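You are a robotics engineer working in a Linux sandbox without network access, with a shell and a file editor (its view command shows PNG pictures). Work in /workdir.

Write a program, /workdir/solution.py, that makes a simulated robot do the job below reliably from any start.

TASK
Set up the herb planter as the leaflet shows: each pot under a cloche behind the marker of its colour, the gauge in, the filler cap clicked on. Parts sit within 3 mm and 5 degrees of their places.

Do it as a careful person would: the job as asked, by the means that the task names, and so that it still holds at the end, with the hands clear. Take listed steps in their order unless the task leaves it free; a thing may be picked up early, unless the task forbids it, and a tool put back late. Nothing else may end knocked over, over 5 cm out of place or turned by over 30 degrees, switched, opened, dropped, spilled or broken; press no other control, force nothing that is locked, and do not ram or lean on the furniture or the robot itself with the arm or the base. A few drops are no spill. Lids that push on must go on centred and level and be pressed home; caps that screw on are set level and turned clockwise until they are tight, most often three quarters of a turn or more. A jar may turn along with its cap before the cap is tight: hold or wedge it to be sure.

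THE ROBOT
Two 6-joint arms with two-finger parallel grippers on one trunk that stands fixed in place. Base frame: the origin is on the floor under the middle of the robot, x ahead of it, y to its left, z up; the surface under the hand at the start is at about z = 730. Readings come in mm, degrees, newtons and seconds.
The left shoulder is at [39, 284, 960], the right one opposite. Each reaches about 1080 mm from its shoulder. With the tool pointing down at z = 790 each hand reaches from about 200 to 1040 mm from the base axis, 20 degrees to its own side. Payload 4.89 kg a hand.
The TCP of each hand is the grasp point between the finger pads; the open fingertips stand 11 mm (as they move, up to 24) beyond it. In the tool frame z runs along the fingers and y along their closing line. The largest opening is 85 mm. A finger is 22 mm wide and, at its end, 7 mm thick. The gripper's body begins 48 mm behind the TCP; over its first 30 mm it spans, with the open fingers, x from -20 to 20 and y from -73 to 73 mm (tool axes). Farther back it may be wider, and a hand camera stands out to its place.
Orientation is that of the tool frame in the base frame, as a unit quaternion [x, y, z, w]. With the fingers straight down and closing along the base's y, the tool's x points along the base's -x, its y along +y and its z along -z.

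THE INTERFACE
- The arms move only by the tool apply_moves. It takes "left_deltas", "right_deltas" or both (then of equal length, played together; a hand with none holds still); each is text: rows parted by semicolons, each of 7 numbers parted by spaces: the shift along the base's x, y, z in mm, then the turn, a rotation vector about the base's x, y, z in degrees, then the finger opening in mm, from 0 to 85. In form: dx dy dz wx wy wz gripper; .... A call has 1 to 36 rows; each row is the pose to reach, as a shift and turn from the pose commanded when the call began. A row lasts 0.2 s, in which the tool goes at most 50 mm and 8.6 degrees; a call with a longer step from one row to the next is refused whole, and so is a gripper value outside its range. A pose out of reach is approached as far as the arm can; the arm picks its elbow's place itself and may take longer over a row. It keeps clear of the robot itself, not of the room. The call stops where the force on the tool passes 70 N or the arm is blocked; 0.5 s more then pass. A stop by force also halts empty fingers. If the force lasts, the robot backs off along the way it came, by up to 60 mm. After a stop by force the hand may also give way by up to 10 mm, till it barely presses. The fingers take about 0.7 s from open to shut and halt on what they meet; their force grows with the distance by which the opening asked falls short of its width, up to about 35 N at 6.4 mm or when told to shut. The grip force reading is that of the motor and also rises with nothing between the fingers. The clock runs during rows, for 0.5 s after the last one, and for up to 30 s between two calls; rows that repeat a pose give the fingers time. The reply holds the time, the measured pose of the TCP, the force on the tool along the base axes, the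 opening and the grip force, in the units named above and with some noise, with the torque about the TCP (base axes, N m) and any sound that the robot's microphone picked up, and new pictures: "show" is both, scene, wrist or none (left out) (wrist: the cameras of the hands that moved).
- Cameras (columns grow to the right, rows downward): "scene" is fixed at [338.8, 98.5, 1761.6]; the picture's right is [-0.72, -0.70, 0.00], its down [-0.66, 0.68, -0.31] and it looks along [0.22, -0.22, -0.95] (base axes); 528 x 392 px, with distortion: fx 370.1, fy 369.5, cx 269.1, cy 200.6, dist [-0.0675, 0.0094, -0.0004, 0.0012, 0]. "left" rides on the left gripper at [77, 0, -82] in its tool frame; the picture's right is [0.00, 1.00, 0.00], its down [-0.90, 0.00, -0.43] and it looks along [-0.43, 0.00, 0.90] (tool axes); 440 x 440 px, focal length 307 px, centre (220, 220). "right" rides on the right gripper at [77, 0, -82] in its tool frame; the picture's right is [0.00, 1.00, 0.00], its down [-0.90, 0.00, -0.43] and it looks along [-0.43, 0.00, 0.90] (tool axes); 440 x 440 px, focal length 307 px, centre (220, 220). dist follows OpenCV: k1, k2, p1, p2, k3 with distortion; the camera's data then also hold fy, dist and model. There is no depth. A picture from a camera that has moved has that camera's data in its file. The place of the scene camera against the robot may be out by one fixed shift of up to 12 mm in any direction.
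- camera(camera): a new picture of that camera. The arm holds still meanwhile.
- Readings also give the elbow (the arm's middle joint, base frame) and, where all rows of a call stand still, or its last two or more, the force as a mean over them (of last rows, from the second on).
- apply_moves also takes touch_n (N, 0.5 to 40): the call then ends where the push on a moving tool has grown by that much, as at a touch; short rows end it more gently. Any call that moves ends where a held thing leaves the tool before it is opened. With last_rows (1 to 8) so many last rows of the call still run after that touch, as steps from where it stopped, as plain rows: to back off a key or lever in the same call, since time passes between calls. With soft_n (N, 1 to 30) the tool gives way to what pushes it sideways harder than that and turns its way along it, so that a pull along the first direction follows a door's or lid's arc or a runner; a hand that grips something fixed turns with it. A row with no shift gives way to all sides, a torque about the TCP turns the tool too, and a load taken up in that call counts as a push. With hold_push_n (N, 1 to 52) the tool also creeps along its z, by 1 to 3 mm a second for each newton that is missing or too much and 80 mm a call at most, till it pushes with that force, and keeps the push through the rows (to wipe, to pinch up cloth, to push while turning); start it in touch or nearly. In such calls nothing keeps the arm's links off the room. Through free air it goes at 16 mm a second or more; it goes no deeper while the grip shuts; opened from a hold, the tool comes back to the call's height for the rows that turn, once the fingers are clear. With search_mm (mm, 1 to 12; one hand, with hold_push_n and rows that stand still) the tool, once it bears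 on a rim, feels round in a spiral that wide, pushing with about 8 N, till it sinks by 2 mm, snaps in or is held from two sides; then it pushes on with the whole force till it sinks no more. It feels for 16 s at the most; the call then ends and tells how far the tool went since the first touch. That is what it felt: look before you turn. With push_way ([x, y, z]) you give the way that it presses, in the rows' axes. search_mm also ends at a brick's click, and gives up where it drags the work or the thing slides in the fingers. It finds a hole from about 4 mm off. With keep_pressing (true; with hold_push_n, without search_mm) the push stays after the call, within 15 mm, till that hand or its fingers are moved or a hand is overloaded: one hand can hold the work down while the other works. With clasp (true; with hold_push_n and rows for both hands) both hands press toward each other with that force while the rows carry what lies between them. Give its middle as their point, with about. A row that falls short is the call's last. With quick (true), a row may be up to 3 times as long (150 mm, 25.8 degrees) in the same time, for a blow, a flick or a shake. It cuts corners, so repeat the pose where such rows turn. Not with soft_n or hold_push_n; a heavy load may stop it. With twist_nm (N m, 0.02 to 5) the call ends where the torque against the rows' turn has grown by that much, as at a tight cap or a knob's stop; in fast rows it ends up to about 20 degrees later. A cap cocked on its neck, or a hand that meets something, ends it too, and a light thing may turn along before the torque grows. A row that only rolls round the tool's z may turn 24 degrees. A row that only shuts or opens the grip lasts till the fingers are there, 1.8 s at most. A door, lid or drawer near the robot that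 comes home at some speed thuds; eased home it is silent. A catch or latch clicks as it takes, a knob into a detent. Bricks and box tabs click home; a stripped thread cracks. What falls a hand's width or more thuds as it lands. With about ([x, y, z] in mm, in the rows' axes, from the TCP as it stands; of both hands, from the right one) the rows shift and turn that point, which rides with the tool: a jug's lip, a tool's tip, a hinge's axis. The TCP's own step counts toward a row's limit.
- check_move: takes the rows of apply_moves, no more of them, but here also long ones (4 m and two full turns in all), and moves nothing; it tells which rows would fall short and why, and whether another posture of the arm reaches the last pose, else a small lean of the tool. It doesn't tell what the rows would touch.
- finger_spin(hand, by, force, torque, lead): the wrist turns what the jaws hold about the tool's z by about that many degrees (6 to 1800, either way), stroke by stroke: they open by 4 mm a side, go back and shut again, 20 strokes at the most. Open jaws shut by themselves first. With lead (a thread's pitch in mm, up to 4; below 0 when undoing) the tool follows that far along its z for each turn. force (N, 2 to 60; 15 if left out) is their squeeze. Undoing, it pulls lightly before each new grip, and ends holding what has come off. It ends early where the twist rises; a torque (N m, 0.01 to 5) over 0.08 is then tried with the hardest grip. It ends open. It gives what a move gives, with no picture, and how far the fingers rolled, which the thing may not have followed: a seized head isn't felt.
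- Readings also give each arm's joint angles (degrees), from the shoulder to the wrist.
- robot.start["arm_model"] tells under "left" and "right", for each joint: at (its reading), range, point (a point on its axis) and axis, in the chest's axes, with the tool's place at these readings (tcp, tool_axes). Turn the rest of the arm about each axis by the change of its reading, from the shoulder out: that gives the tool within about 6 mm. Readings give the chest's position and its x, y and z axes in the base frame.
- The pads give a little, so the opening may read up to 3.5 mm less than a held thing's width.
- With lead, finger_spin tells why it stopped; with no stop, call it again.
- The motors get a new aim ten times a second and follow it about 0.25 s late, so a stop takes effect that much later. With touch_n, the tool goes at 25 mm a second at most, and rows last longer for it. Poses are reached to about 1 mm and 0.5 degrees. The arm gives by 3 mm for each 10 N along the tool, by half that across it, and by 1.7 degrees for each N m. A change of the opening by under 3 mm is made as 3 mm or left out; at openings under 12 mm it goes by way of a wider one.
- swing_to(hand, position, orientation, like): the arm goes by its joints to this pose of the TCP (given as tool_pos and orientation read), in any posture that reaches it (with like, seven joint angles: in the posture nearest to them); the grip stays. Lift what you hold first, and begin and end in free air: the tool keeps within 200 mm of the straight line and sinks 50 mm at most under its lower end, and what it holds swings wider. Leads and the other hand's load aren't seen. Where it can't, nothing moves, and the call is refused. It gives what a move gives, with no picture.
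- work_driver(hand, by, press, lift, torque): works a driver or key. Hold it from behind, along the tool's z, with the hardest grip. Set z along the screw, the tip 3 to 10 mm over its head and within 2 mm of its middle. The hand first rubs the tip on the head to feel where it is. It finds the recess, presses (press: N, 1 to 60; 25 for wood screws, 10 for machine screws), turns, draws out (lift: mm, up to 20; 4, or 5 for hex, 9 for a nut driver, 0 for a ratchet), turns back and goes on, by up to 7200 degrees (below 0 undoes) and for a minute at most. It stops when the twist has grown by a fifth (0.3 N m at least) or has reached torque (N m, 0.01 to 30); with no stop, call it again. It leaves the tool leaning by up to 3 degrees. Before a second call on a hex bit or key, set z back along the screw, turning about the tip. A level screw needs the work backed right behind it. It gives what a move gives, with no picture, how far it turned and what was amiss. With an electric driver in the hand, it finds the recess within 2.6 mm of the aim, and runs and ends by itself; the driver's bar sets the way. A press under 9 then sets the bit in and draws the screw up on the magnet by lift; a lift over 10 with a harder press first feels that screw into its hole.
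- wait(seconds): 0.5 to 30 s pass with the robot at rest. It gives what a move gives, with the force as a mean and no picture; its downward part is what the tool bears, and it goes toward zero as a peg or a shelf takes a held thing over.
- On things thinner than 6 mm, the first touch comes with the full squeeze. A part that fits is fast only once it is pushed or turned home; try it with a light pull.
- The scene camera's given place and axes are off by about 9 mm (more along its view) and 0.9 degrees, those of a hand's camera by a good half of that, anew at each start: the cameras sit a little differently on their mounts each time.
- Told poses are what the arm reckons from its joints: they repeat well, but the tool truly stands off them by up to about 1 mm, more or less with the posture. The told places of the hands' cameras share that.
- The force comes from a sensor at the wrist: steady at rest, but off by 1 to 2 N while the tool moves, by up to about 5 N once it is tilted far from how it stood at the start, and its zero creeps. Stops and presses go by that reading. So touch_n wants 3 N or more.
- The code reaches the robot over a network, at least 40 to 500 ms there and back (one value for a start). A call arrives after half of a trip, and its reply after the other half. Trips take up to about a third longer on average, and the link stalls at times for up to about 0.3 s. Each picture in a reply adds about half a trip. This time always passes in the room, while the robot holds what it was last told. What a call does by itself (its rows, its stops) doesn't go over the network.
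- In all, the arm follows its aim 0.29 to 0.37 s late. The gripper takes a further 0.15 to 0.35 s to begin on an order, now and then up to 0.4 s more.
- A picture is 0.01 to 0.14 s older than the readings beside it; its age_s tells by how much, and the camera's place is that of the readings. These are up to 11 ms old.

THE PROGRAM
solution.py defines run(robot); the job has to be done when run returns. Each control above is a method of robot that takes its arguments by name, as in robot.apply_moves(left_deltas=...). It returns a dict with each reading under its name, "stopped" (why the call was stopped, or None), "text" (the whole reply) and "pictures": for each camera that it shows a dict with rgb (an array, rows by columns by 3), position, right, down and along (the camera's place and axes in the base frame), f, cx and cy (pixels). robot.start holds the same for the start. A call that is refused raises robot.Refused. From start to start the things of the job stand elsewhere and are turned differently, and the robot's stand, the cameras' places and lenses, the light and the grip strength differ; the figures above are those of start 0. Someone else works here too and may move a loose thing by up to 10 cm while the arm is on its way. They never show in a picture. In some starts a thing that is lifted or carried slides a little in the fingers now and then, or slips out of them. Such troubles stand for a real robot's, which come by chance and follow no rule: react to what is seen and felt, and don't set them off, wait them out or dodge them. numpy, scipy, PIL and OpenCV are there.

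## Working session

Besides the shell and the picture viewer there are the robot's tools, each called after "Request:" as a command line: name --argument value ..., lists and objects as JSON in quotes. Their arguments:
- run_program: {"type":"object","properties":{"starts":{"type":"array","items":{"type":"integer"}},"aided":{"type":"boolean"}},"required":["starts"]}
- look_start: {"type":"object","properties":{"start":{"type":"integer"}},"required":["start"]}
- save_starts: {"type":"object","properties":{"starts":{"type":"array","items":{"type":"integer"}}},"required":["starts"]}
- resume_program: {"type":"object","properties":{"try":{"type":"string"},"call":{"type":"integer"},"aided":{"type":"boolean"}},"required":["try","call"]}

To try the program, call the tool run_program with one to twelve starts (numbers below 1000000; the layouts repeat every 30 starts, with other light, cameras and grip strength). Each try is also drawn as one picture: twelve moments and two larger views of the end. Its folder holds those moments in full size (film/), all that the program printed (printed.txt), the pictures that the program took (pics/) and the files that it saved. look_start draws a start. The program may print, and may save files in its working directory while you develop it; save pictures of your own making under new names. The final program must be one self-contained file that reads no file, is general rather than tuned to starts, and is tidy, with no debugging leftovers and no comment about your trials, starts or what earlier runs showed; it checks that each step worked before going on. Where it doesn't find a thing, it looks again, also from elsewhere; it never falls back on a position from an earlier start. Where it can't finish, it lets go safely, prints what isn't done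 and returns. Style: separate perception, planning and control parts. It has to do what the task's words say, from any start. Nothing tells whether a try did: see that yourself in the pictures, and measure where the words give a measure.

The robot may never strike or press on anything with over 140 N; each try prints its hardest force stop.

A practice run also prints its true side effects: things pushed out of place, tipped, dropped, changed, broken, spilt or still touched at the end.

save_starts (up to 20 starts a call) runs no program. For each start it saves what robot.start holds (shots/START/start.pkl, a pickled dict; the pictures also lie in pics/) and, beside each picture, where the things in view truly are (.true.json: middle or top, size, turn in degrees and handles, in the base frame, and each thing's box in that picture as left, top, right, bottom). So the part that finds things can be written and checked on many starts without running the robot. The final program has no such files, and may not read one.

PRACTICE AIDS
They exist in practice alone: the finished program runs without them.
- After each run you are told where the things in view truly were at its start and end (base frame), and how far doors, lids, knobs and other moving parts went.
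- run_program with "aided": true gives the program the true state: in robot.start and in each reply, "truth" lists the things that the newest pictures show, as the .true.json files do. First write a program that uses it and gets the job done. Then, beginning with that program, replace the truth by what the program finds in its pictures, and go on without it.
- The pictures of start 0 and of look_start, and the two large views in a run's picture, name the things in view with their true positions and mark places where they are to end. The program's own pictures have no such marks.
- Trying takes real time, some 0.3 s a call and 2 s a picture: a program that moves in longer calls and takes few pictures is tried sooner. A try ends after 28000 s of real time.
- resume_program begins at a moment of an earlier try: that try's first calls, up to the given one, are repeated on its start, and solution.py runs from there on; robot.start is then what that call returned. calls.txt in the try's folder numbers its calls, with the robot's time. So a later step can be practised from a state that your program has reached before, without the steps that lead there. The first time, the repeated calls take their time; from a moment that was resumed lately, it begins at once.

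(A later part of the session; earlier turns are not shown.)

View /tmp/a.png

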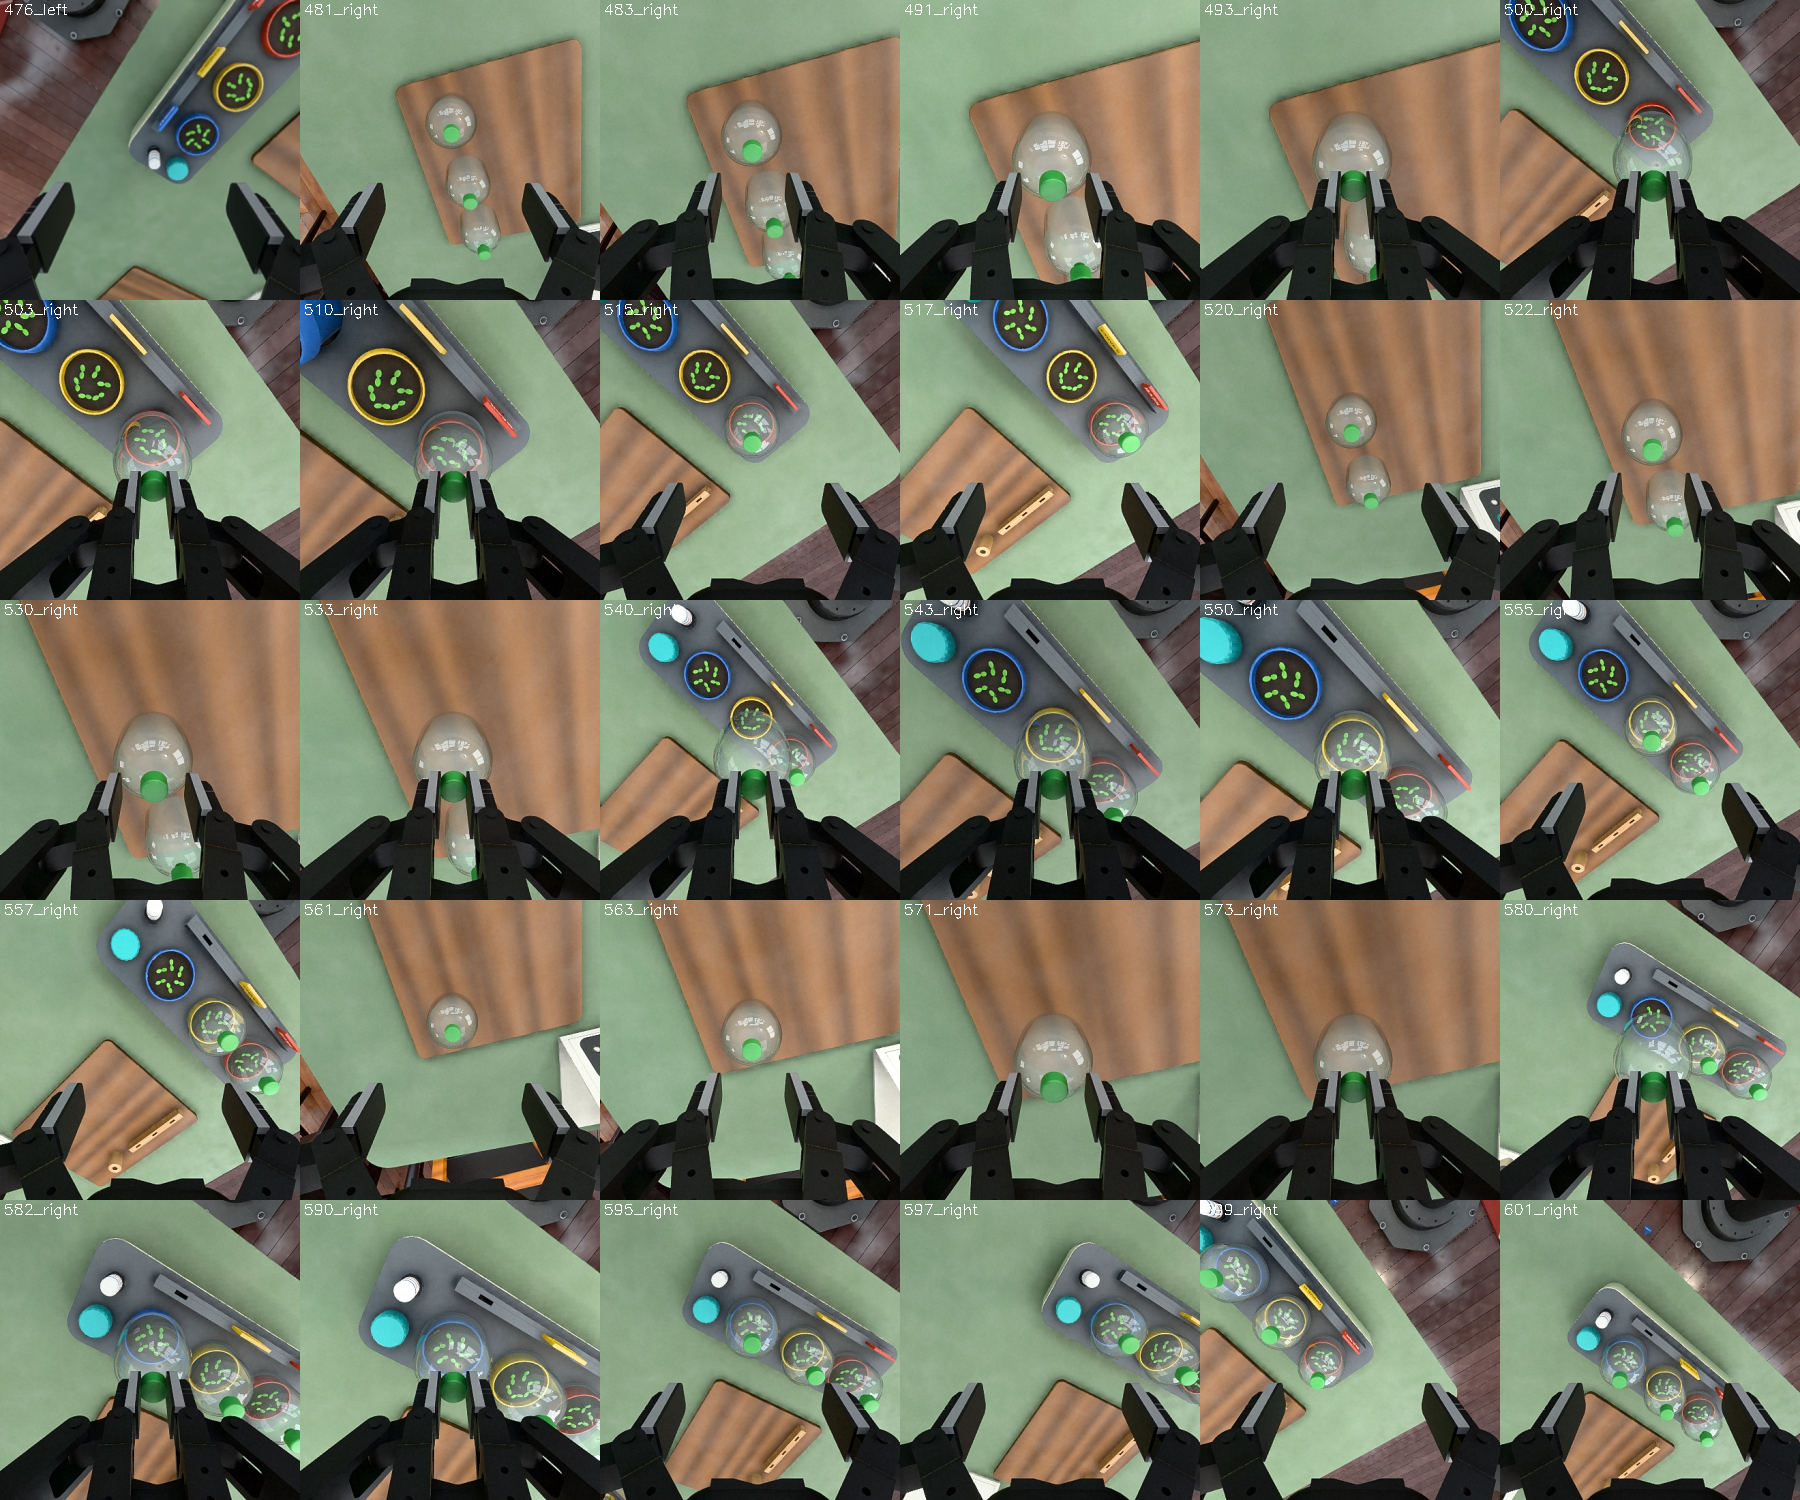

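```bash
cd /workdir && python3 - <<'E'
import cv2,numpy as np
r='runs/029_start202/pics/'
fs=['476_left','500_right','503_right','510_right','515_right','517_right','540_right','543_right']
ims=[cv2.imread(r+f+'.png') for f in fs]
for im,f in zip(ims,fs): cv2.putText(im,f,(3,430),0,0.6,(255,255,255),1)
cv2.imwrite('/tmp/a.png',np.vstack([np.hstack(ims[:4]),np.hstack(ims[4:])]))
E
sed -n 465,520p runs/029_start202/calls.txt | cut -c1-220; ls runs/029_start202/film
```

```text
465 750.6 s apply_moves
466 750.7 s camera
467 756.4 s apply_moves
468 757.7 s apply_moves
469 757.8 s camera
470 759.5 s apply_moves
471 759.6 s camera
472 760.8 s apply_moves
473 761.9 s apply_moves
474 763.0 s apply_moves
475 766.7 s apply_moves
476 767.8 s apply_moves
477 768.9 s apply_moves
478 770.0 s apply_moves
479 770.1 s camera
480 772.3 s apply_moves
481 772.4 s camera
482 774.8 s apply_moves
483 779.6 s apply_moves
484 782.9 s apply_moves
485 785.2 s apply_moves
486 786.5 s apply_moves
487 788.6 s apply_moves
488 788.7 s camera
489 790.0 s apply_moves
490 792.3 s apply_moves
491 792.4 s camera
492 793.7 s apply_moves
493 794.8 s apply_moves
494 795.8 s apply_moves
495 798.3 s apply_moves
496 799.8 s apply_moves
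497 801.9 s apply_moves
498 802.0 s camera
499 803.9 s apply_moves
500 805.8 s apply_moves
501 807.0 s apply_moves
502 809.1 s apply_moves
503 809.3 s camera
504 810.8 s apply_moves
505 810.9 s camera
506 816.1 s apply_moves
507 817.2 s apply_moves
508 817.3 s camera
509 819.3 s apply_moves
510 819.6 s camera
511 820.8 s apply_moves
512 821.9 s apply_moves
513 823.0 s apply_moves
514 826.7 s apply_moves
515 827.8 s apply_moves
516 828.9 s apply_moves
517 830.0 s apply_moves
518 830.1 s camera
519 832.6 s apply_moves
520 832.8 s camera
00_0s.png
01_43s.png
02_82s.png
03_136s.png
04_191s.png
05_267s.png
06_368s.png
07_507s.png
08_660s.png
09_816s.png
10_975s.png
11_1147s.png
```

View /tmp/a.png

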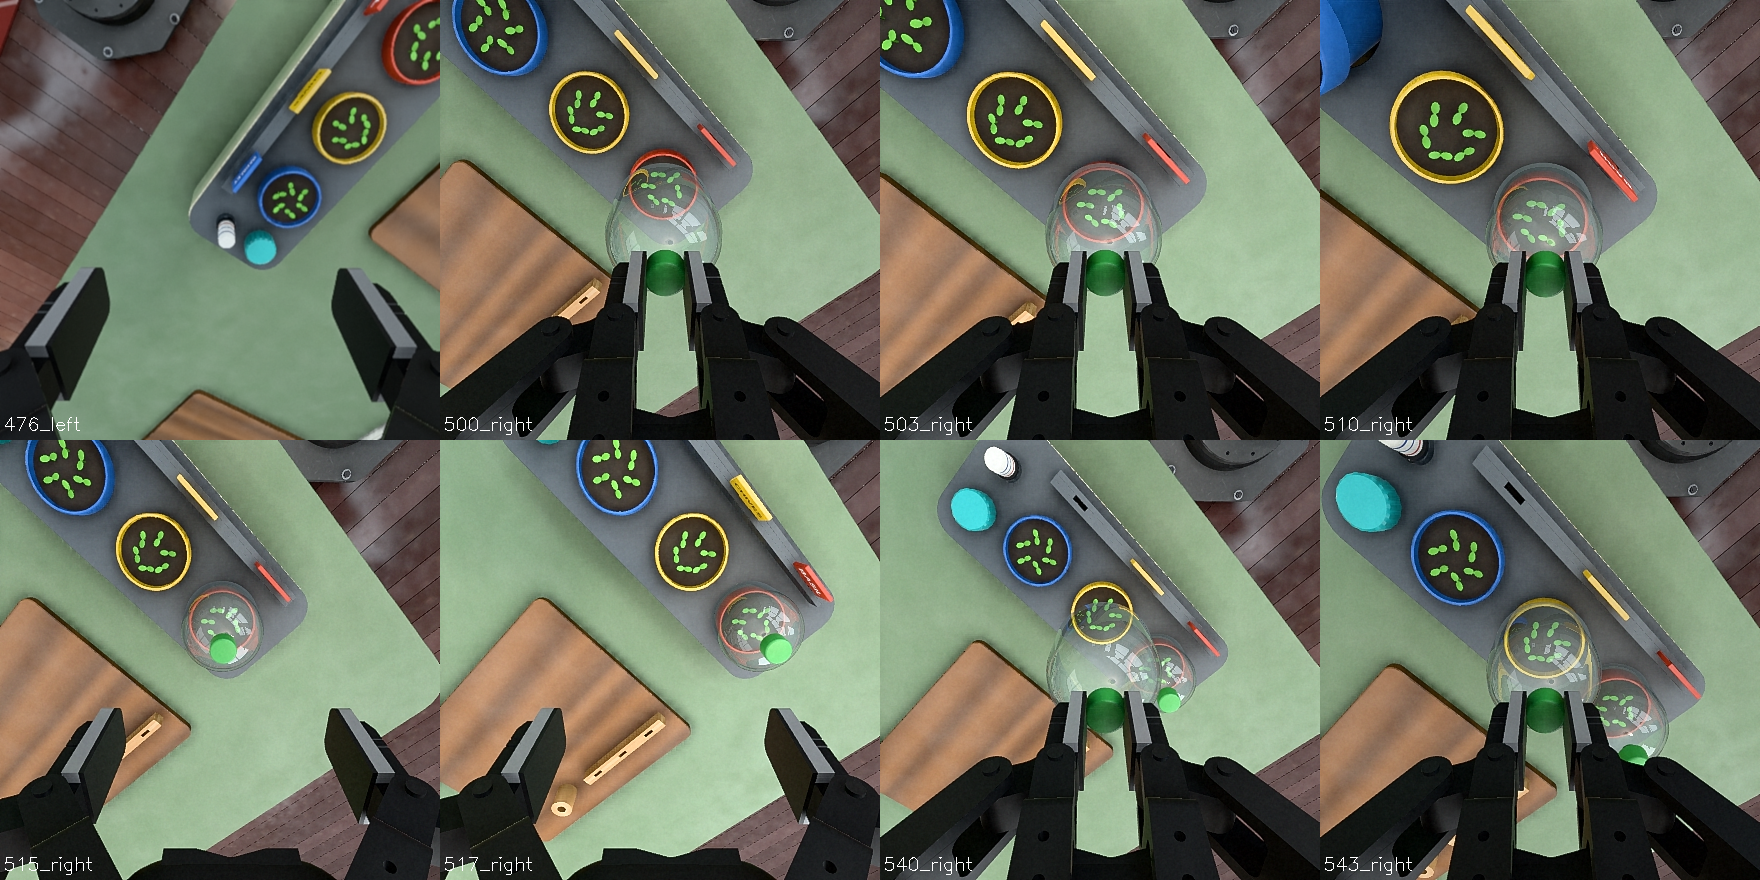

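```bash
cd /workdir && grep -n camera runs/029_start202/calls.txt | sed -n '108,120p'; sed -n 418,452p runs/029_start202/calls.txt; cat dev/src/68_handling.py
```

```text
427:427 687.4 s camera
431:431 698.5 s camera
433:433 701.0 s camera
441:441 711.6 s camera
443:443 713.7 s camera
450:450 730.1 s camera
452:452 732.0 s camera
459:459 741.8 s camera
464:464 749.1 s camera
466:466 750.7 s camera
469:469 757.8 s camera
471:471 759.6 s camera
479:479 770.1 s camera
418 677.5 s apply_moves
419 678.7 s apply_moves
420 681.0 s apply_moves
421 681.1 s camera
422 682.6 s apply_moves
423 682.8 s camera
424 685.2 s apply_moves
425 685.3 s camera
426 687.3 s apply_moves
427 687.4 s camera
428 693.8 s apply_moves
429 695.1 s apply_moves
430 698.3 s apply_moves
431 698.5 s camera
432 700.9 s apply_moves
433 701.0 s camera
434 702.2 s apply_moves
435 703.3 s apply_moves
436 704.5 s apply_moves
437 708.1 s apply_moves
438 709.3 s apply_moves
439 710.4 s apply_moves
440 711.5 s apply_moves
441 711.6 s camera
442 713.6 s apply_moves
443 713.7 s camera
444 716.0 s apply_moves
445 720.8 s apply_moves
446 724.6 s apply_moves
447 726.5 s apply_moves
448 727.8 s apply_moves
449 730.0 s apply_moves
450 730.1 s camera
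451 731.9 s apply_moves
452 732.0 s camera
# =============================================================================
# Control: taking parts and putting them in
# =============================================================================

class Picker:
    """Gets a part into a hand, held as it is needed upright."""

    def __init__(self, arms, scene, lookout):
        self.arms, self.scene, self.lookout = arms, scene, lookout
        self.shoves = []

    def choose_arm(self, thing, goal=None):
        obstacles = self.scene.obstacles(thing)
        for arm in self.arms.by_nearness(origin(thing.pose)):
            if not thing.askew and plan_grip(arm.kinematics, thing, obstacles, goal) is not None:
                return arm
        self.make_room(thing, shove=thing.handled and not thing.kind.large)
        raise Setback("no hand can get at it")

    def make_room(self, thing, shove):
        """Prepares the next try at a thing: it is shoved into the open if need be, and sought anew."""
        place = origin(thing.level_frame)
        for arm in self.arms.by_nearness(place) if shove else ():
            plan = plan_shove(arm.kinematics, thing, self.scene.obstacles(thing), self.shoves)
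            if plan is not None:
                tool, way, on_top = plan
                self.shoves.append(tool)
                self.arms.use(arm).rise()
                arm.grip(0)
                arm.travel(shift(z=50) @ tool)
                arm.lower(53, 2.0)
                arm.slide(-UP if on_top else 0.7 * UP)
                arm.slide(way, 4.0, touch_n=12.0)
                place += way / 2
                break
        self.scene.lose(thing, place)

    def aim(self, arm, thing, goal):
        """Brings the open hand over a thing, measures it from there and returns the grasp."""
        scene, views = self.scene, []
        for _ in range(6):
            grip = plan_grip(arm.kinematics, thing, scene.obstacles(thing), goal)
            if grip is None:
                raise Setback("the hand cannot get at it")
            thing.pose = thing.pose @ turn(z=grip.spin)
            above = shift(z=55) @ thing.pose @ grip.grasp
            if views:
                arm.opening = grip.opening
                arm.travel(above, TRAVEL_Z if norm((origin(above) - origin(arm.pose))[:2]) > 30 else above[2, 3])
                view = arm.look()
                views = [view] if scene.is_gone(thing, view) else [*views, view]
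            else:
                views = [arm.look_from(overview_pose(thing, grip.grasp))]
            if not self.lookout.follow(thing, views[-2:]):
                views = views[-1:]
            elif len(views) > 1:
                return grip.grasp
            scene.follow_neighbours(thing, views[-1])
        raise Setback("it does not stay in one place")

    def reach_down(self, arm, thing, target):
        """Lowers the open fingers around a thing. Where they have to reach the ground, they feel for it."""
        posture = thing.posture
        arm.settle(at_height(target, arm.pose[2, 3]))
        to_ground = posture.rest + posture.grip[2] < 2.5
        if arm.lower(arm.pose[2, 3] - target[2, 3] - 8 * to_ground, 4.0):
            raise Setback("a finger met something on the way down")
        if to_ground and arm.lower(16, 1.0):
            closing = tip_reach(posture.width) - tip_reach(arm.gap)
            target = at_height(target, arm.pose[2, 3] + closing + posture.rest + posture.grip[2])
        arm.settle(target)
        if not posture.lying and self.scene.is_gone(thing, arm.look()):
            raise Setback("it is not between the fingers")

    def shut(self, arm, thing, posture, pose):
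        """Shuts the fingers on a thing at this pose, which they centre between them."""
        opening = arm.opening
        arm.grip(0)
        gap = arm.gap
        if not max(1.0, posture.width - 3.5) < gap < posture.width + 2.0:
            arm.grip(opening)
            raise Setback(f"the fingers shut to {gap:.0f} mm")
        local = inv(arm.pose) @ pose
        off_centre = apply(local @ inv(posture.frame), posture.grip)[1]
        grasp = inv(shift(y=-off_centre) @ local)
        arm.hold = Hold(thing, posture, pose if thing.kind.large or not thing.handled else None, grasp, grasp)
        thing.pose, thing.done, thing.handled = None, False, True

    def push_flat(self, arm, thing):
        """Pushes a thing that stands on its edge between the open fingers over to the side with more room."""
        obstacles = self.scene.obstacles(thing)
        way = max((side * 40 * thing.level_frame[:3, 1] for side in (-1, 1)),
                  key=lambda way: clearance(shift(*way) @ arm.pose, arm.gap, obstacles))
        arm.slide(way, 4.0, touch_n=arm.TOUCH_N)
        self.scene.lose(thing, origin(thing.level_frame))

    def pick(self, arm, thing, goal=None):
        self.arms.use(arm)
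        try:
            grasp = self.aim(arm, thing, goal)
            self.reach_down(arm, thing, thing.pose @ grasp)
            if thing.posture.on_edge:
                self.push_flat(arm, thing)
                raise Setback("it stood on its edge and was pushed flat")
            self.shut(arm, thing, thing.posture, thing.pose)
        except Setback:
            if not thing.lost:
                self.make_room(thing, shove=thing.fallen)
            raise
        if thing.kind.large:
            self.scene.learn_grasp(arm.hold, arm.look())
        else:
            self.scene.learn_bias(arm.hold, arm.look())

    def fetch(self, thing, goal=None):
        """Lifts a part and returns the arm that then holds it."""
        arm = self.choose_arm(thing, goal)
        self.lookout.calibrate(arm)
        if thing.kind is DECK and not thing.handled:
            self.lookout.measure_trough(self.arms.use(arm))
        self.pick(arm, thing, goal)
        arm.slide(34 * UP, 5.0)
        postures = thing.kind.postures
        for posture in postures[:postures.index(thing.posture)][::-1]:
            arm = self.hand_over(arm, posture)
        return arm

    def hand_over(self, giver, posture):
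        """Has the other hand take a fallen part by the grip of this posture; returns that hand's arm."""
        scene, taker, hold = self.scene, self.arms.other(giver), giver.hold
        meeting = plan_meeting(giver.kinematics, taker.kinematics, hold, posture, scene.trough.pose,
                               scene.obstacles(hold.thing))
        if meeting is None:
            raise Setback("the hands cannot meet")
        pose, grip = meeting
        giver.travel(pose @ hold.grasp, step=30.0)
        scene.follow_held(hold, giver.look())
        pose = giver.held_pose @ turn(z=grip.spin)
        target = pose @ grip.grasp
        taker.opening = grip.opening
        taker.travel(target @ shift(z=-HAND_OVER_WAY))
        taker.settle(target @ shift(z=-HAND_OVER_WAY))
        try:
            if taker.slide(HAND_OVER_WAY * target[:3, 2], 3.0, touch_n=taker.TOUCH_N):
                raise Setback("a finger of the other hand met something")
            taker.settle(target)
            self.shut(taker, hold.thing, posture, pose)
        except Setback:
            taker.slide(-HAND_OVER_WAY * target[:3, 2])
            taker.park()
            raise
        giver.hold = None
        giver.grip(release_opening(hold.posture))
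        giver.slide(-HAND_OVER_WAY * giver.pose[:3, 2], 6.0)
        self.arms.use(taker)
        scene.learn_grasp(taker.hold, taker.look())
        return taker

    def free_hand(self, arm):
        """Leaves an arm empty and clear of the things."""
        hold = arm.hold
        if hold is not None:
            try:
                if not hold.slipped:
                    self.set_down(arm)
            except Setback as setback:
                print(f"{hold.thing.name}: {setback}")
            self.scene.lose(hold.thing, origin(arm.held_pose))
            arm.let_go()
        arm.rise()

    def set_down(self, arm):
        """Lowers what an arm holds onto the place that it came from, or else onto a bare spot."""
        hold, home = arm.hold, arm.hold.home
        if home is None:
            spot = bare_spot(self.scene.trough.pose, self.scene.obstacles(hold.thing))
            home = resting_pose(hold.posture, hold.grasp, spot)
        lift = TROUGH_LIFT if hold.thing.kind is TROUGH else 34.0
        above = shift(z=lift) @ home @ hold.grasp
        arm.travel(above, above[2, 3] if hold.thing.kind is TROUGH else TRAVEL_Z + 40, 25.0)
        arm.settle(above)
        arm.lower(lift + 2, 1.5)


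class Insertion:
    """Brings the part that an arm holds into its seat."""
    TRIES = 4
    PUSH_N = 10.0

    def __init__(self, arm, scene, lookout):
        self.arm, self.scene, self.lookout = arm, scene, lookout
        self.hold, self.thing = arm.hold, arm.hold.thing
        obstacles = scene.obstacles(self.thing)
        self.spin = plan_spin(arm.kinematics, self.hold, scene.seat(self.thing), obstacles)
        if self.spin is None:
            raise Setback("the hand cannot get at its seat")
        self.high = carry_height(self.thing.kind, obstacles) - self.seat[2, 3]

    @property
    def seat(self):
        return self.scene.seat(self.thing) @ turn(z=self.spin)

    @property
    def offset(self):
        """Where the part is, in its seat's frame."""
        return origin(inv(self.seat) @ self.arm.held_pose)

    def tool_over(self, height, behind=0.0):
        """The tool's pose with the part at this height over its seat, and so far behind it."""
        return shift(*(behind * self.scene.seat(self.thing)[:3, 1])) @ self.seat @ shift(z=height) @ self.hold.grasp

    def go(self, pose, step=25.0):
        self.arm.travel(pose, self.tool_over(self.high)[2, 3], step)

    def watch(self, seat_shows=True):
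        """Measures the part in the fingers and what it goes into; tells whether that has kept its place."""
        view = self.arm.look()
        self.scene.follow_held(self.hold, view)
        return not seat_shows or self.lookout.follow(self.scene.base_of(self.thing), [view])

    def line_up(self):
        """Brings the part to just over its seat; tells whether it is there. A large part hides its seat."""
        arm, kind = self.arm, self.thing.kind
        self.go(self.tool_over(self.high + 40, behind=115) @ shift(x=-90) if kind.large else self.tool_over(self.high))
        if not self.watch():
            return False
        self.go(self.tool_over(self.high))
        arm.move(self.tool_over(kind.entry + 9), 15.0)
        if not self.watch(seat_shows=not kind.large):
            return False
        arm.settle(self.tool_over(kind.entry + 3))
        return True

    def sink(self):
        """Lowers the part till it bears; tells whether that is in its seat."""
        arm, kind = self.arm, self.thing.kind
        bears = (arm.lower(8, 1.0) or (self.offset[2] > 6 and arm.lower(self.offset[2] - 4, 2.5))
                 or arm.lower(self.offset[2] + 10, 1.0))
        if bears and 2.2 < self.offset[2] < kind.entry - 1.5:
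            arm.lower(self.offset[2] + 3, 1.0, self.PUSH_N)
        elif bears and self.offset[2] > 2.2 and kind is not CLOCHE:
            arm.feel_way_down(self.PUSH_N)
        if not bears or not self.watch(seat_shows=not kind.large):
            return False
        return self.offset[2] < 0.4 * kind.entry and norm(self.offset[:2]) < (2.0 if kind is CLOCHE else 5.0)

    def carry(self):
        """Brings a small part to behind the planter, low over the table as far as there is room."""
        arm, behind = self.arm, self.tool_over(self.high, behind=110)
        low = low_way(self.hold, arm.held_pose, behind, self.scene.obstacles(self.thing))
        if low[2, 3] < behind[2, 3] - 15 and arm.kinematics.solve(low) is not None:
            arm.travel(low, low[2, 3], 25.0)
        self.go(behind)

    def run(self):
        if not self.thing.kind.large:
            self.carry()
        for _ in range(self.TRIES):
            if self.line_up() and self.sink():
                self.arm.let_go()
                return
        raise Setback("it does not go into its seat")
```

```bash
cd /workdir && cat dev/src/70_job.py; cat dev/rec.py; cat dev/build.sh
```

```text
# =============================================================================
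# Control: the job
# =============================================================================

class Impasse(Exception):
    """The job cannot go on; the message tells why."""


class Job:
    """The leaflet's steps, each tried again where its check fails."""
    TRIES = 8

    def __init__(self, robot):
        self.arms = Arms(robot)
        self.scene = Scene()
        self.lookout = Lookout(self.arms, self.scene)
        self.picker = Picker(self.arms, self.scene, self.lookout)
        self.survey_views = None

    @property
    def cap_clicked(self):
        return any(arm.snaps for arm in self.arms)

    def run(self):
        scene = self.scene
        for _ in range(3):
            self.survey_views = self.lookout.survey()
            if self.lookout.study_leaflet(self.survey_views):
                break
        else:
            print("The leaflet could not be read; the pots are only matched to their markers.")
        if not (self.attempt(scene.trough, self.draw_trough) and self.attempt(scene.deck, self.install)):
            return
        self.install_all(scene.fittings)
        self.install_all(scene.parts)

    def install_all(self, parts):
        """Puts in those of these parts that are missing, and once more where the review finds fault."""
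        scene = self.scene
        for _ in range(2):
            for part in parts:
                if not part.done and (part.kind is not CLOCHE or scene.pots[scene.cloches.index(part)].done):
                    self.attempt(part, self.install)
            self.attempt(scene.deck, self.review)
            if all(part.done for part in parts):
                return

    def locate(self, thing):
        """Tells whether it is known where a thing is, after three searches at most."""
        if not thing.lost or any(self.lookout.search(thing) for _ in range(3)):
            return True
        if thing.kind.large:
            raise Impasse(f"{thing.name} is not seen where it can be used")
        print(f"{thing.name} is nowhere to be seen")
        return False

    def attempt(self, thing, step):
        for _ in range(self.TRIES):
            try:
                if not (self.locate(self.scene.base_of(thing)) and self.locate(thing)):
                    return False
                step(thing)
                return True
            except Setback as setback:
                print(f"{thing.name}: {setback}")
                for arm in self.arms:
                    self.picker.free_hand(arm)
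        return False

    def finish(self):
        for arm in self.arms:
            self.picker.free_hand(arm)
        for arm in self.arms:
            arm.park()

    def report(self):
        missing = [f"{thing.name} is not in its place" for thing in self.scene.things
                   if thing.lost or not thing.done]
        missing += [] if self.cap_clicked else ["the filler cap was not heard to click on"]
        print(f"Not done: {'; '.join(missing)}." if missing else "The planter is set up.")

    # ---- the steps ----

    def draw_trough(self, trough):
        """Carries the trough, low over the table, to where both arms reach all of it."""
        views, self.survey_views = self.survey_views or self.lookout.survey(), None
        planner = TroughPlanner(self.scene.chart, self.scene.room(views))
        site = planner.site([arm.kinematics for arm in self.arms])
        if site is None:
            raise Setback("there is no free place for it")
        arm = self.picker.choose_arm(trough)
        self.picker.pick(arm, trough)
        route = planner.route(arm.kinematics, arm.hold.home, site, arm.hold.grasp)
        if route is None:
            raise Setback("the arm cannot carry it to a free place")
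        arm.slide(TROUGH_LIFT * UP, 5.0)
        for pose in route:
            arm.move(pose @ arm.hold.grasp, 25.0)
        arm.lower(TROUGH_LIFT + 1, 2.0)
        arm.let_go()
        self.scene.note(trough, site, TROUGH.upright)
        self.lookout.measure_trough(arm)
        if distance(trough.pose, site) > 25:
            raise Setback("it has not come to its place")
        trough.done = True

    def install(self, thing):
        """Takes a part, puts it into its seat and checks that it sits there."""
        scene = self.scene
        if scene.deck.done:
            for arm in self.arms:
                self.lookout.calibrate(arm)
        if not thing.done:
            arm = self.picker.fetch(thing, scene.seat(thing) if thing.kind is DECK else None)
            Insertion(arm, scene, self.lookout).run()
            self.check(arm, thing)
        if thing is scene.cap and not self.cap_clicked:
            self.press_cap()

    def check(self, arm, thing):
        """Looks whether a part that has just been let go sits in its seat."""
        scene = self.scene
        scene.lose(thing, origin(scene.seat(thing)))
        above = at_height(arm.pose, max(TRAVEL_Z, arm.pose[2, 3]))
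        aside = np.copysign(75, above[:3, 1] @ scene.seat(thing)[:3, 1])
        views = [arm.look_from(pose) for pose in (above, above @ shift(y=aside))]
        if thing.kind is not DECK:
            self.lookout.follow(scene.deck, views)
        if not (scene.in_seat(thing, views) or self.lookout.inspect(thing)):
            raise Setback("it does not sit in its seat")

    def press_cap(self):
        """Presses on the cap with the shut fingers till it snaps on."""
        cap = self.scene.cap
        arm = self.arms.use(self.arms.working)
        self.lookout.follow(self.scene.deck, [arm.look_from(hovering_pose(arm.kinematics, origin(cap.pose), 140, 0))])
        arm.grip(0)
        above = hovering_pose(arm.kinematics, origin(cap.pose), CAP_TOP + tip_reach(0) + 7, 0)
        arm.travel(above)
        arm.settle(above)
        unloaded = arm.force[2]
        arm.lower(12, 1.0)
        pushed = 0.0
        while not self.cap_clicked and arm.force[2] - unloaded < 52 and pushed < 24:
            arm.slide(-3 * UP, 1.0)
            pushed += 3
        arm.slide((pushed + 45) * UP, 8.0)
        if not self.cap_clicked:
            raise Setback("it did not snap on")

    def review(self, deck):
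        """Looks over the whole planter; a part that is not seen in its seat has to be put in again."""
        scene, arm = self.scene, self.arms.working
        points = apply(deck.pose, [(-70, -60, 0), (70, -60, 0)])
        views = [arm.look_from(hovering_pose(arm.kinematics, point, 190, 0)) for point in points]
        self.lookout.follow(deck, views)
        for part in scene.parts:
            if part.done and not (scene.in_seat(part, views) or self.lookout.inspect(part)):
                scene.lose(part, origin(part.pose))


def run(robot):
    job = Job(robot)
    try:
        job.run()
    except (Setback, Impasse) as reason:
        print(f"Stopped early: {reason}")
    try:
        job.finish()
    except Setback as setback:
        print(f"The hands could not be cleared: {setback}")
    job.report()
# ---- dev only: recording ----
import pickle as _pk, time as _time, builtins as _bi
_N=[0]; _LOG=open('log.txt','w'); _T={'truth':None,'time':0,'calls':0}
def _log(*a): _bi.print('[%d %.0fs]'%(_T['calls'],_T['time']),*a,file=_LOG,flush=True)
def print(*a): _log('PRINT',*a); _bi.print(*a)
def tilt_of(pose):
    return np.degrees(np.arccos(np.clip(pose[2, 2], -1, 1)))
def P(T): return '(%.1f %.1f %.1f yaw %.1f tilt %.1f)'%(*T[:3,3],yaw_of(T),tilt_of(T))
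def _pi(t): return None if t.posture is None else t.kind.postures.index(t.posture)
def _look(self):
    o=self.robot.camera(camera=self.side); pic=o["pictures"][self.side]; _N[0]+=1; _T['calls']+=1
    _T['truth']=o.get('truth')
    h=self.hold; sc=_T['job'].scene
    _pk.dump(dict(pic=pic,mount=self.camera.offset.copy(),told=origin(self.camera.mount),cal=self.camera.calibrated,gain=self.camera.gain,gap=self.gap,side=self.side,truth=o.get('truth'),
        hold=h and (h.thing.name,h.grasp,h.bias,h.taken),things=[(t.name,t.pose,t.done,_pi(t),t.handled) for t in sc.things],maps=(sc.table,sc.leaflet,sc.fixtures)),open('v%03d.pkl'%_N[0],'wb'))
    v=View(pic,self.camera,self.gap); v.n=_N[0]; v.truth=o.get('truth'); _log('look v%03d'%v.n,self.side,P(self.pose@DOWN),'gap',self.gap)
    _changes(o.get('truth'))
    return v
Arm.look=_look
_SEEN={}
def _changes(tr):
    if any(a.hold for a in getattr(_T['job'],'arms',[])): return
    for t in tr or []:
        if t['name']!='planter trough' and abs(t['centre'][2]-{'pot':778,'ker':811,'uge':788,'che':830,'cap':801.5,'eck':794}.get(t['name'][-3:],0))<1 and t['tilt']<2: continue
        k=t['name']; c=np.array(t['centre']); old=_SEEN.setdefault(k,[])
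        near=[o for o in old if norm(o[0]-c)<4 and abs(o[1]-t['tilt'])<4]
        if not near:
            if len(old)>=(3 if k=='cloche' else 1): _log('   TRUE',k,t['centre'],'yaw',t['yaw'],'tilt',t['tilt'])
            old.append((c,t['tilt']))
_read0=Arm._read
def _read(self,r):
    _read0(self,r); _T['time']=r['time']; _T['calls']+=1; _T['text']=r.get('text')
    if r.get('stopped') or r.get('heard'): _log('   STOP' if r.get('stopped') else '   ',(r.get('stopped') or '')[:130],r.get('heard',''),P(self.pose@DOWN),self.force,'gap',self.gap)
    return r
Arm._read=_read
def _true(th,view,pose):
    if not getattr(view,'truth',None): return None
    key='cloche' if th.kind is CLOCHE else th.name.split()[-1]
    c=[t for t in view.truth if t['name'].endswith(key) and (th.kind not in (POT,MARKER) or t['name'].startswith(th.colour))]
    if not c: return None
    t=min(c,key=lambda t:norm(np.array(t['centre'])-origin(pose)))
    mid=apply(pose,(0,0,2.5 if th.kind is DECK else t['size'][2]/2))
    sym=th.kind.upright.symmetry
    return 'err %s'%(mid-t['centre']).round(1)+(' yaw %.1f'%wrap(yaw_of(pose)-t['yaw'],sym) if sym and not t['tilt']>20 else '')+(' ttilt %d'%t['tilt'] if t['tilt'] else '')
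def _wrap(cls,name):
    def deco(f):
        old=getattr(cls,name); setattr(cls,name,lambda self,*a,**k:f(old,self,*a,**k))
    return deco
_fs0=fit_shape
def fit_shape(*a,**k): _T['fit']=_fs0(*a,**k); return _T['fit']
_bf0=best_fit
def best_fit(*a,**k): _T['fit']=_bf0(*a,**k); return _T['fit']
def _F(f): return '%.2f/%d/%.1f'%(f.share,f.count,f.spread)
@_wrap(Scene,'fit')
def _(old,self,thing,views,*a,**k):
    f=old(self,thing,views,*a,**k); _log('   fit',thing.name,'p%d'%_pi(thing),[getattr(v,'n',0) for v in views],P(f.pose),_F(f),_true(thing,views[-1],f.pose) or ''); return f
@_wrap(Scene,'in_seat')
def _(old,self,thing,views):
    seat=self.seat(thing); r=old(self,thing,views); f=_T['fit']; d=inv(seat)@f.pose
    _log('   seat' if r else '   SEAT?',thing.name,[v.n for v in views],origin(d).round(1),rotvec(d).round(1),_F(f),_true(thing,views[-1],f.pose) or ''); return r
def _held(tag):
    def f(old,self,hold,view):
        t0=hold.taken; old(self,hold,view); f=_T['fit']; d=t0@inv(view.tool)@f.pose@(hold.bias if tag=='held' else np.eye(4)); now=view.tool@inv(hold.grasp)
        _log('   '+tag,hold.thing.name,'change',origin(d).round(1),rotvec(d).round(1),_F(f),'GRASP',_true(hold.thing,view,now) or '','tilt %.0f'%tilt_of(now))
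    return f
_wrap(Scene,'follow_held')(_held('held')); _wrap(Scene,'learn_bias')(_held('bias')); _wrap(Scene,'learn_grasp')(_held('learn'))
@_wrap(Job,'__init__')
def _(old,self,robot): _T['job']=self; _T['calls']=-2; old(self,robot); _changes(robot.start.get('truth'))
@_wrap(Job,'attempt')
def _(old,self,thing,step): _log('=====',thing.name,step.__name__); return old(self,thing,step)
@_wrap(Insertion,'sink')
def _(old,self):
    r=old(self); _log('   sunk' if r else '   NOTSUNK',self.thing.name,self.offset.round(1),'F',self.arm.force); return r
@_wrap(Arm,'feel_way_down')
def _(old,self,*a):
    p=self.pose; _log('   FEEL from',P(p@DOWN)); old(self,*a); _log('   felt',(origin(self.pose)-origin(p)).round(1),self.force,_T['text'][:260].replace('\n',' '))
@_wrap(Picker,'hand_over')
def _(old,self,giver,posture):
    _log('   HANDOVER',giver.side,giver.hold.thing.name); return old(self,giver,posture)
#!/bin/bash
cd /workdir
python3 - "$@" <<'PY'
import sys,glob
parts=[open(f).read().strip('\n') for f in sorted(glob.glob('dev/src/*.py'))+sys.argv[1:]]
open('solution.py','w').write('\n\n\n'.join(parts)+'\n')
PY
python3 -c "import ast;ast.parse(open('/workdir/solution.py').read())"
```

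```bash
cd /workdir && cat dev/src/60_arm.py; sed -n 450,466p runs/029_start202/calls.txt; head -3 runs/029_start202/calls.txt; cat runs/029_start202/pics/510_right.json; cat runs/029_start202/pics/503_right.json
```

```text
# =============================================================================
# Control: the arms
# =============================================================================

class Setback(Exception):
    """A step did not go as it should; the message tells how."""


class Arm:
    """One arm with its gripper and camera."""
    TOUCH_N = 4.0

    def __init__(self, robot, side):
        self.robot, self.side = robot, side
        self.kinematics = Kinematics(robot.start, side)
        self.opening = FULL_OPENING
        self.hold = None
        self.snaps = 0
        self._read(robot.start)
        picture = robot.start["pictures"][side]
        self.camera = Camera(apply(inv(self.pose), picture["position"]))
        seek_fingers(View(picture, self.camera, self.gap))

    def _read(self, reply):
        self.pose = shift(*reply[self.side + "_tool_pos"])
        self.pose[:3, :3] = Rotation.from_quat(reply[self.side + "_orientation"]).as_matrix()
        self.gap = float(reply[self.side + "_finger_gap"])
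        self.force = np.array(reply.get(self.side + "_mean force", reply[self.side + "_contact_force"]), float)
        self.joints = np.array(reply[self.side + "_joint angles"], float)[self.kinematics.used]
        self.snaps += "snap" in str(reply.get("heard", ""))
        return reply

    @property
    def held_pose(self):
        return self.pose @ inv(self.hold.grasp)

    def send(self, rows, **options):
        """Plays rows of a shift and a turn; tells whether a touch ended them."""
        text = "; ".join(" ".join("%.3f" % value for value in (*row, self.opening)) for row in rows)
        try:
            stopped = self._read(self.robot.apply_moves(**{self.side + "_deltas": text}, **options))["stopped"]
        except self.robot.Refused as refusal:
            raise Setback(f"a move was refused: {refusal}") from refusal
        if self.hold is not None and (self.gap < 0.5 * self.hold.posture.width or "left the tool" in str(stopped)):
            self.hold.slipped = True
            raise Setback("it slipped out of the fingers")
        if stopped and not options:
            raise Setback(stopped)
        return bool(stopped)

    def look(self):
        return View(self.robot.camera(camera=self.side)["pictures"][self.side], self.camera, self.gap)

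    def move(self, target, step=40.0):
        """Goes to a pose in a straight line, rolling the way that the wrist allows."""
        start = self.pose
        travel = origin(target) - origin(start)
        yaw = wrap(yaw_of(target @ inv(start)))
        goal = self.kinematics.solve(target) if abs(yaw) > 45 else None
        if goal is not None:
            swing = (goal[0] - self.joints[0]) * self.kinematics.axes[0][2]
            roll = (goal[5] - self.joints[5]) * np.sign(self.kinematics.axes[5][2])
            yaw += 360 * round((swing + roll - yaw) / 360)
        lean = rotvec(turn(z=-yaw) @ target @ inv(start))
        count = int(np.ceil(1.3 * max(norm(travel) / step, (abs(yaw) + norm(lean)) / min(8.0, step / 4), 0.1)))
        shares = np.interp(np.arange(1, count + 1) / count, (0, 0.15, 0.85, 1), (0, 0.06, 0.94, 1))
        done = 0.0
        for begin in range(0, count, 20):
            base = turn(z=done * yaw) @ turn(*(done * lean))
            rows = [np.r_[(share - done) * travel, rotvec(turn(z=share * yaw) @ turn(*(share * lean)) @ inv(base))]
                    for share in shares[begin:begin + 20]]
            done = shares[begin:begin + 20][-1]
            self.send(rows + rows[-1:] * int(done == 1.0))

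    def is_at(self, target, tolerance):
        return distance(target, self.pose) < tolerance and norm(rotvec(target @ inv(self.pose))) < tolerance

    def travel(self, target, height=TRAVEL_Z, step=40.0):
        """Goes to a pose by way of this height at least."""
        rise, over = (at_height(pose, max(height, pose[2, 3])) for pose in (self.pose, target))
        for pose in (rise, over, target):
            if not self.is_at(pose, 2.0):
                self.move(pose, step)

    def rise(self):
        if self.pose[2, 3] < TRAVEL_Z - 2:
            self.move(at_height(self.pose, TRAVEL_Z))

    def look_from(self, pose, height=TRAVEL_Z):
        """Looks with the empty hand from this pose, or from as near to it as the arm reaches."""
        if self.pose[2, 3] < height - 2:
            self.move(at_height(self.pose, height))
        self.opening = FULL_OPENING
        self.travel(within_reach(self.kinematics, pose), height)
        if self.gap < FULL_OPENING - 2:
            self.grip(FULL_OPENING)
        return self.look()

    def settle(self, target):
        """Goes to a pose close by and takes out what the arm misses it by."""
        for _ in range(3):
            if not self.is_at(target, 0.25):
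                self.move(target, step=15.0)

    def slide(self, travel, step=10.0, **options):
        """Shifts the tool from where it is commanded to be; tells whether a touch ended that."""
        count = max(1, int(np.ceil(norm(travel) / step)))
        for begin in range(0, count, 34):
            rows = [np.r_[np.multiply(travel, (k + 1) / count), 0, 0, 0] for k in range(min(34, count - begin))]
            if self.send(rows + rows[-1:], **options):
                return True
        return False

    def lower(self, depth, step, force=TOUCH_N):
        """Goes straight down; tells whether a touch ended that."""
        return self.slide((0, 0, -depth), step, touch_n=force)

    def feel_way_down(self, push):
        """Feels round for the way into a seat, and pushes into it."""
        self.send([np.zeros(6)] * 3, hold_push_n=push, search_mm=4.0, push_way=[0, 0, -1])

    def grip(self, opening):
        self.opening = float(np.clip(opening, 0, FULL_OPENING))
        self.send([np.zeros(6)] * 3)

    def let_go(self):
        """Opens the fingers a little and draws them off the thing."""
        posture, self.hold = self.hold.posture, None
        self.grip(release_opening(posture))
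        self.slide(25 * UP, 6.0)
        self.slide(50 * UP, 25.0)

    def park(self):
        if not self.is_at(park_pose(self.side), 5.0):
            self.rise()
            self.opening = FULL_OPENING
            self.travel(park_pose(self.side))


class Arms:
    """Both arms. While one of them works, the other waits aside."""

    def __init__(self, robot):
        self.both = [Arm(robot, side) for side in SIDE_SIGN]
        self.working = self.both[0]

    def __iter__(self):
        return iter(self.both)

    def other(self, arm):
        return self.both[1 - self.both.index(arm)]

    def by_nearness(self, point):
        return sorted(self.both, key=lambda arm: norm((arm.kinematics.base - point)[:2]))

    def use(self, arm):
        self.other(arm).park()
        self.working = arm
        return arm
450 730.1 s camera
451 731.9 s apply_moves
452 732.0 s camera
453 733.4 s apply_moves
454 734.5 s apply_moves
455 735.6 s apply_moves
456 738.1 s apply_moves
457 739.4 s apply_moves
458 741.7 s apply_moves
459 741.8 s camera
460 743.7 s apply_moves
461 745.6 s apply_moves
462 746.9 s apply_moves
463 748.9 s apply_moves
464 749.1 s camera
465 750.6 s apply_moves
466 750.7 s camera
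1 4.0 s apply_moves
2 6.6 s apply_moves
3 6.8 s camera
{"position": [456.8, 19.5, 962.1], "right": [-0.718, 0.696, 0.008], "down": [0.632, 0.6471, 0.4264], "along": [0.2916, 0.3112, -0.9045], "f": 307.3, "cx": 220.0, "cy": 220.0, "age_s": 0.087}{"position": [456.9, 20.2, 984.8], "right": [-0.7125, 0.7016, 0.0069], "down": [0.6366, 0.6423, 0.427], "along": [0.2952, 0.3086, -0.9043], "f": 307.3, "cx": 220.0, "cy": 220.0, "age_s": 0.109}
```

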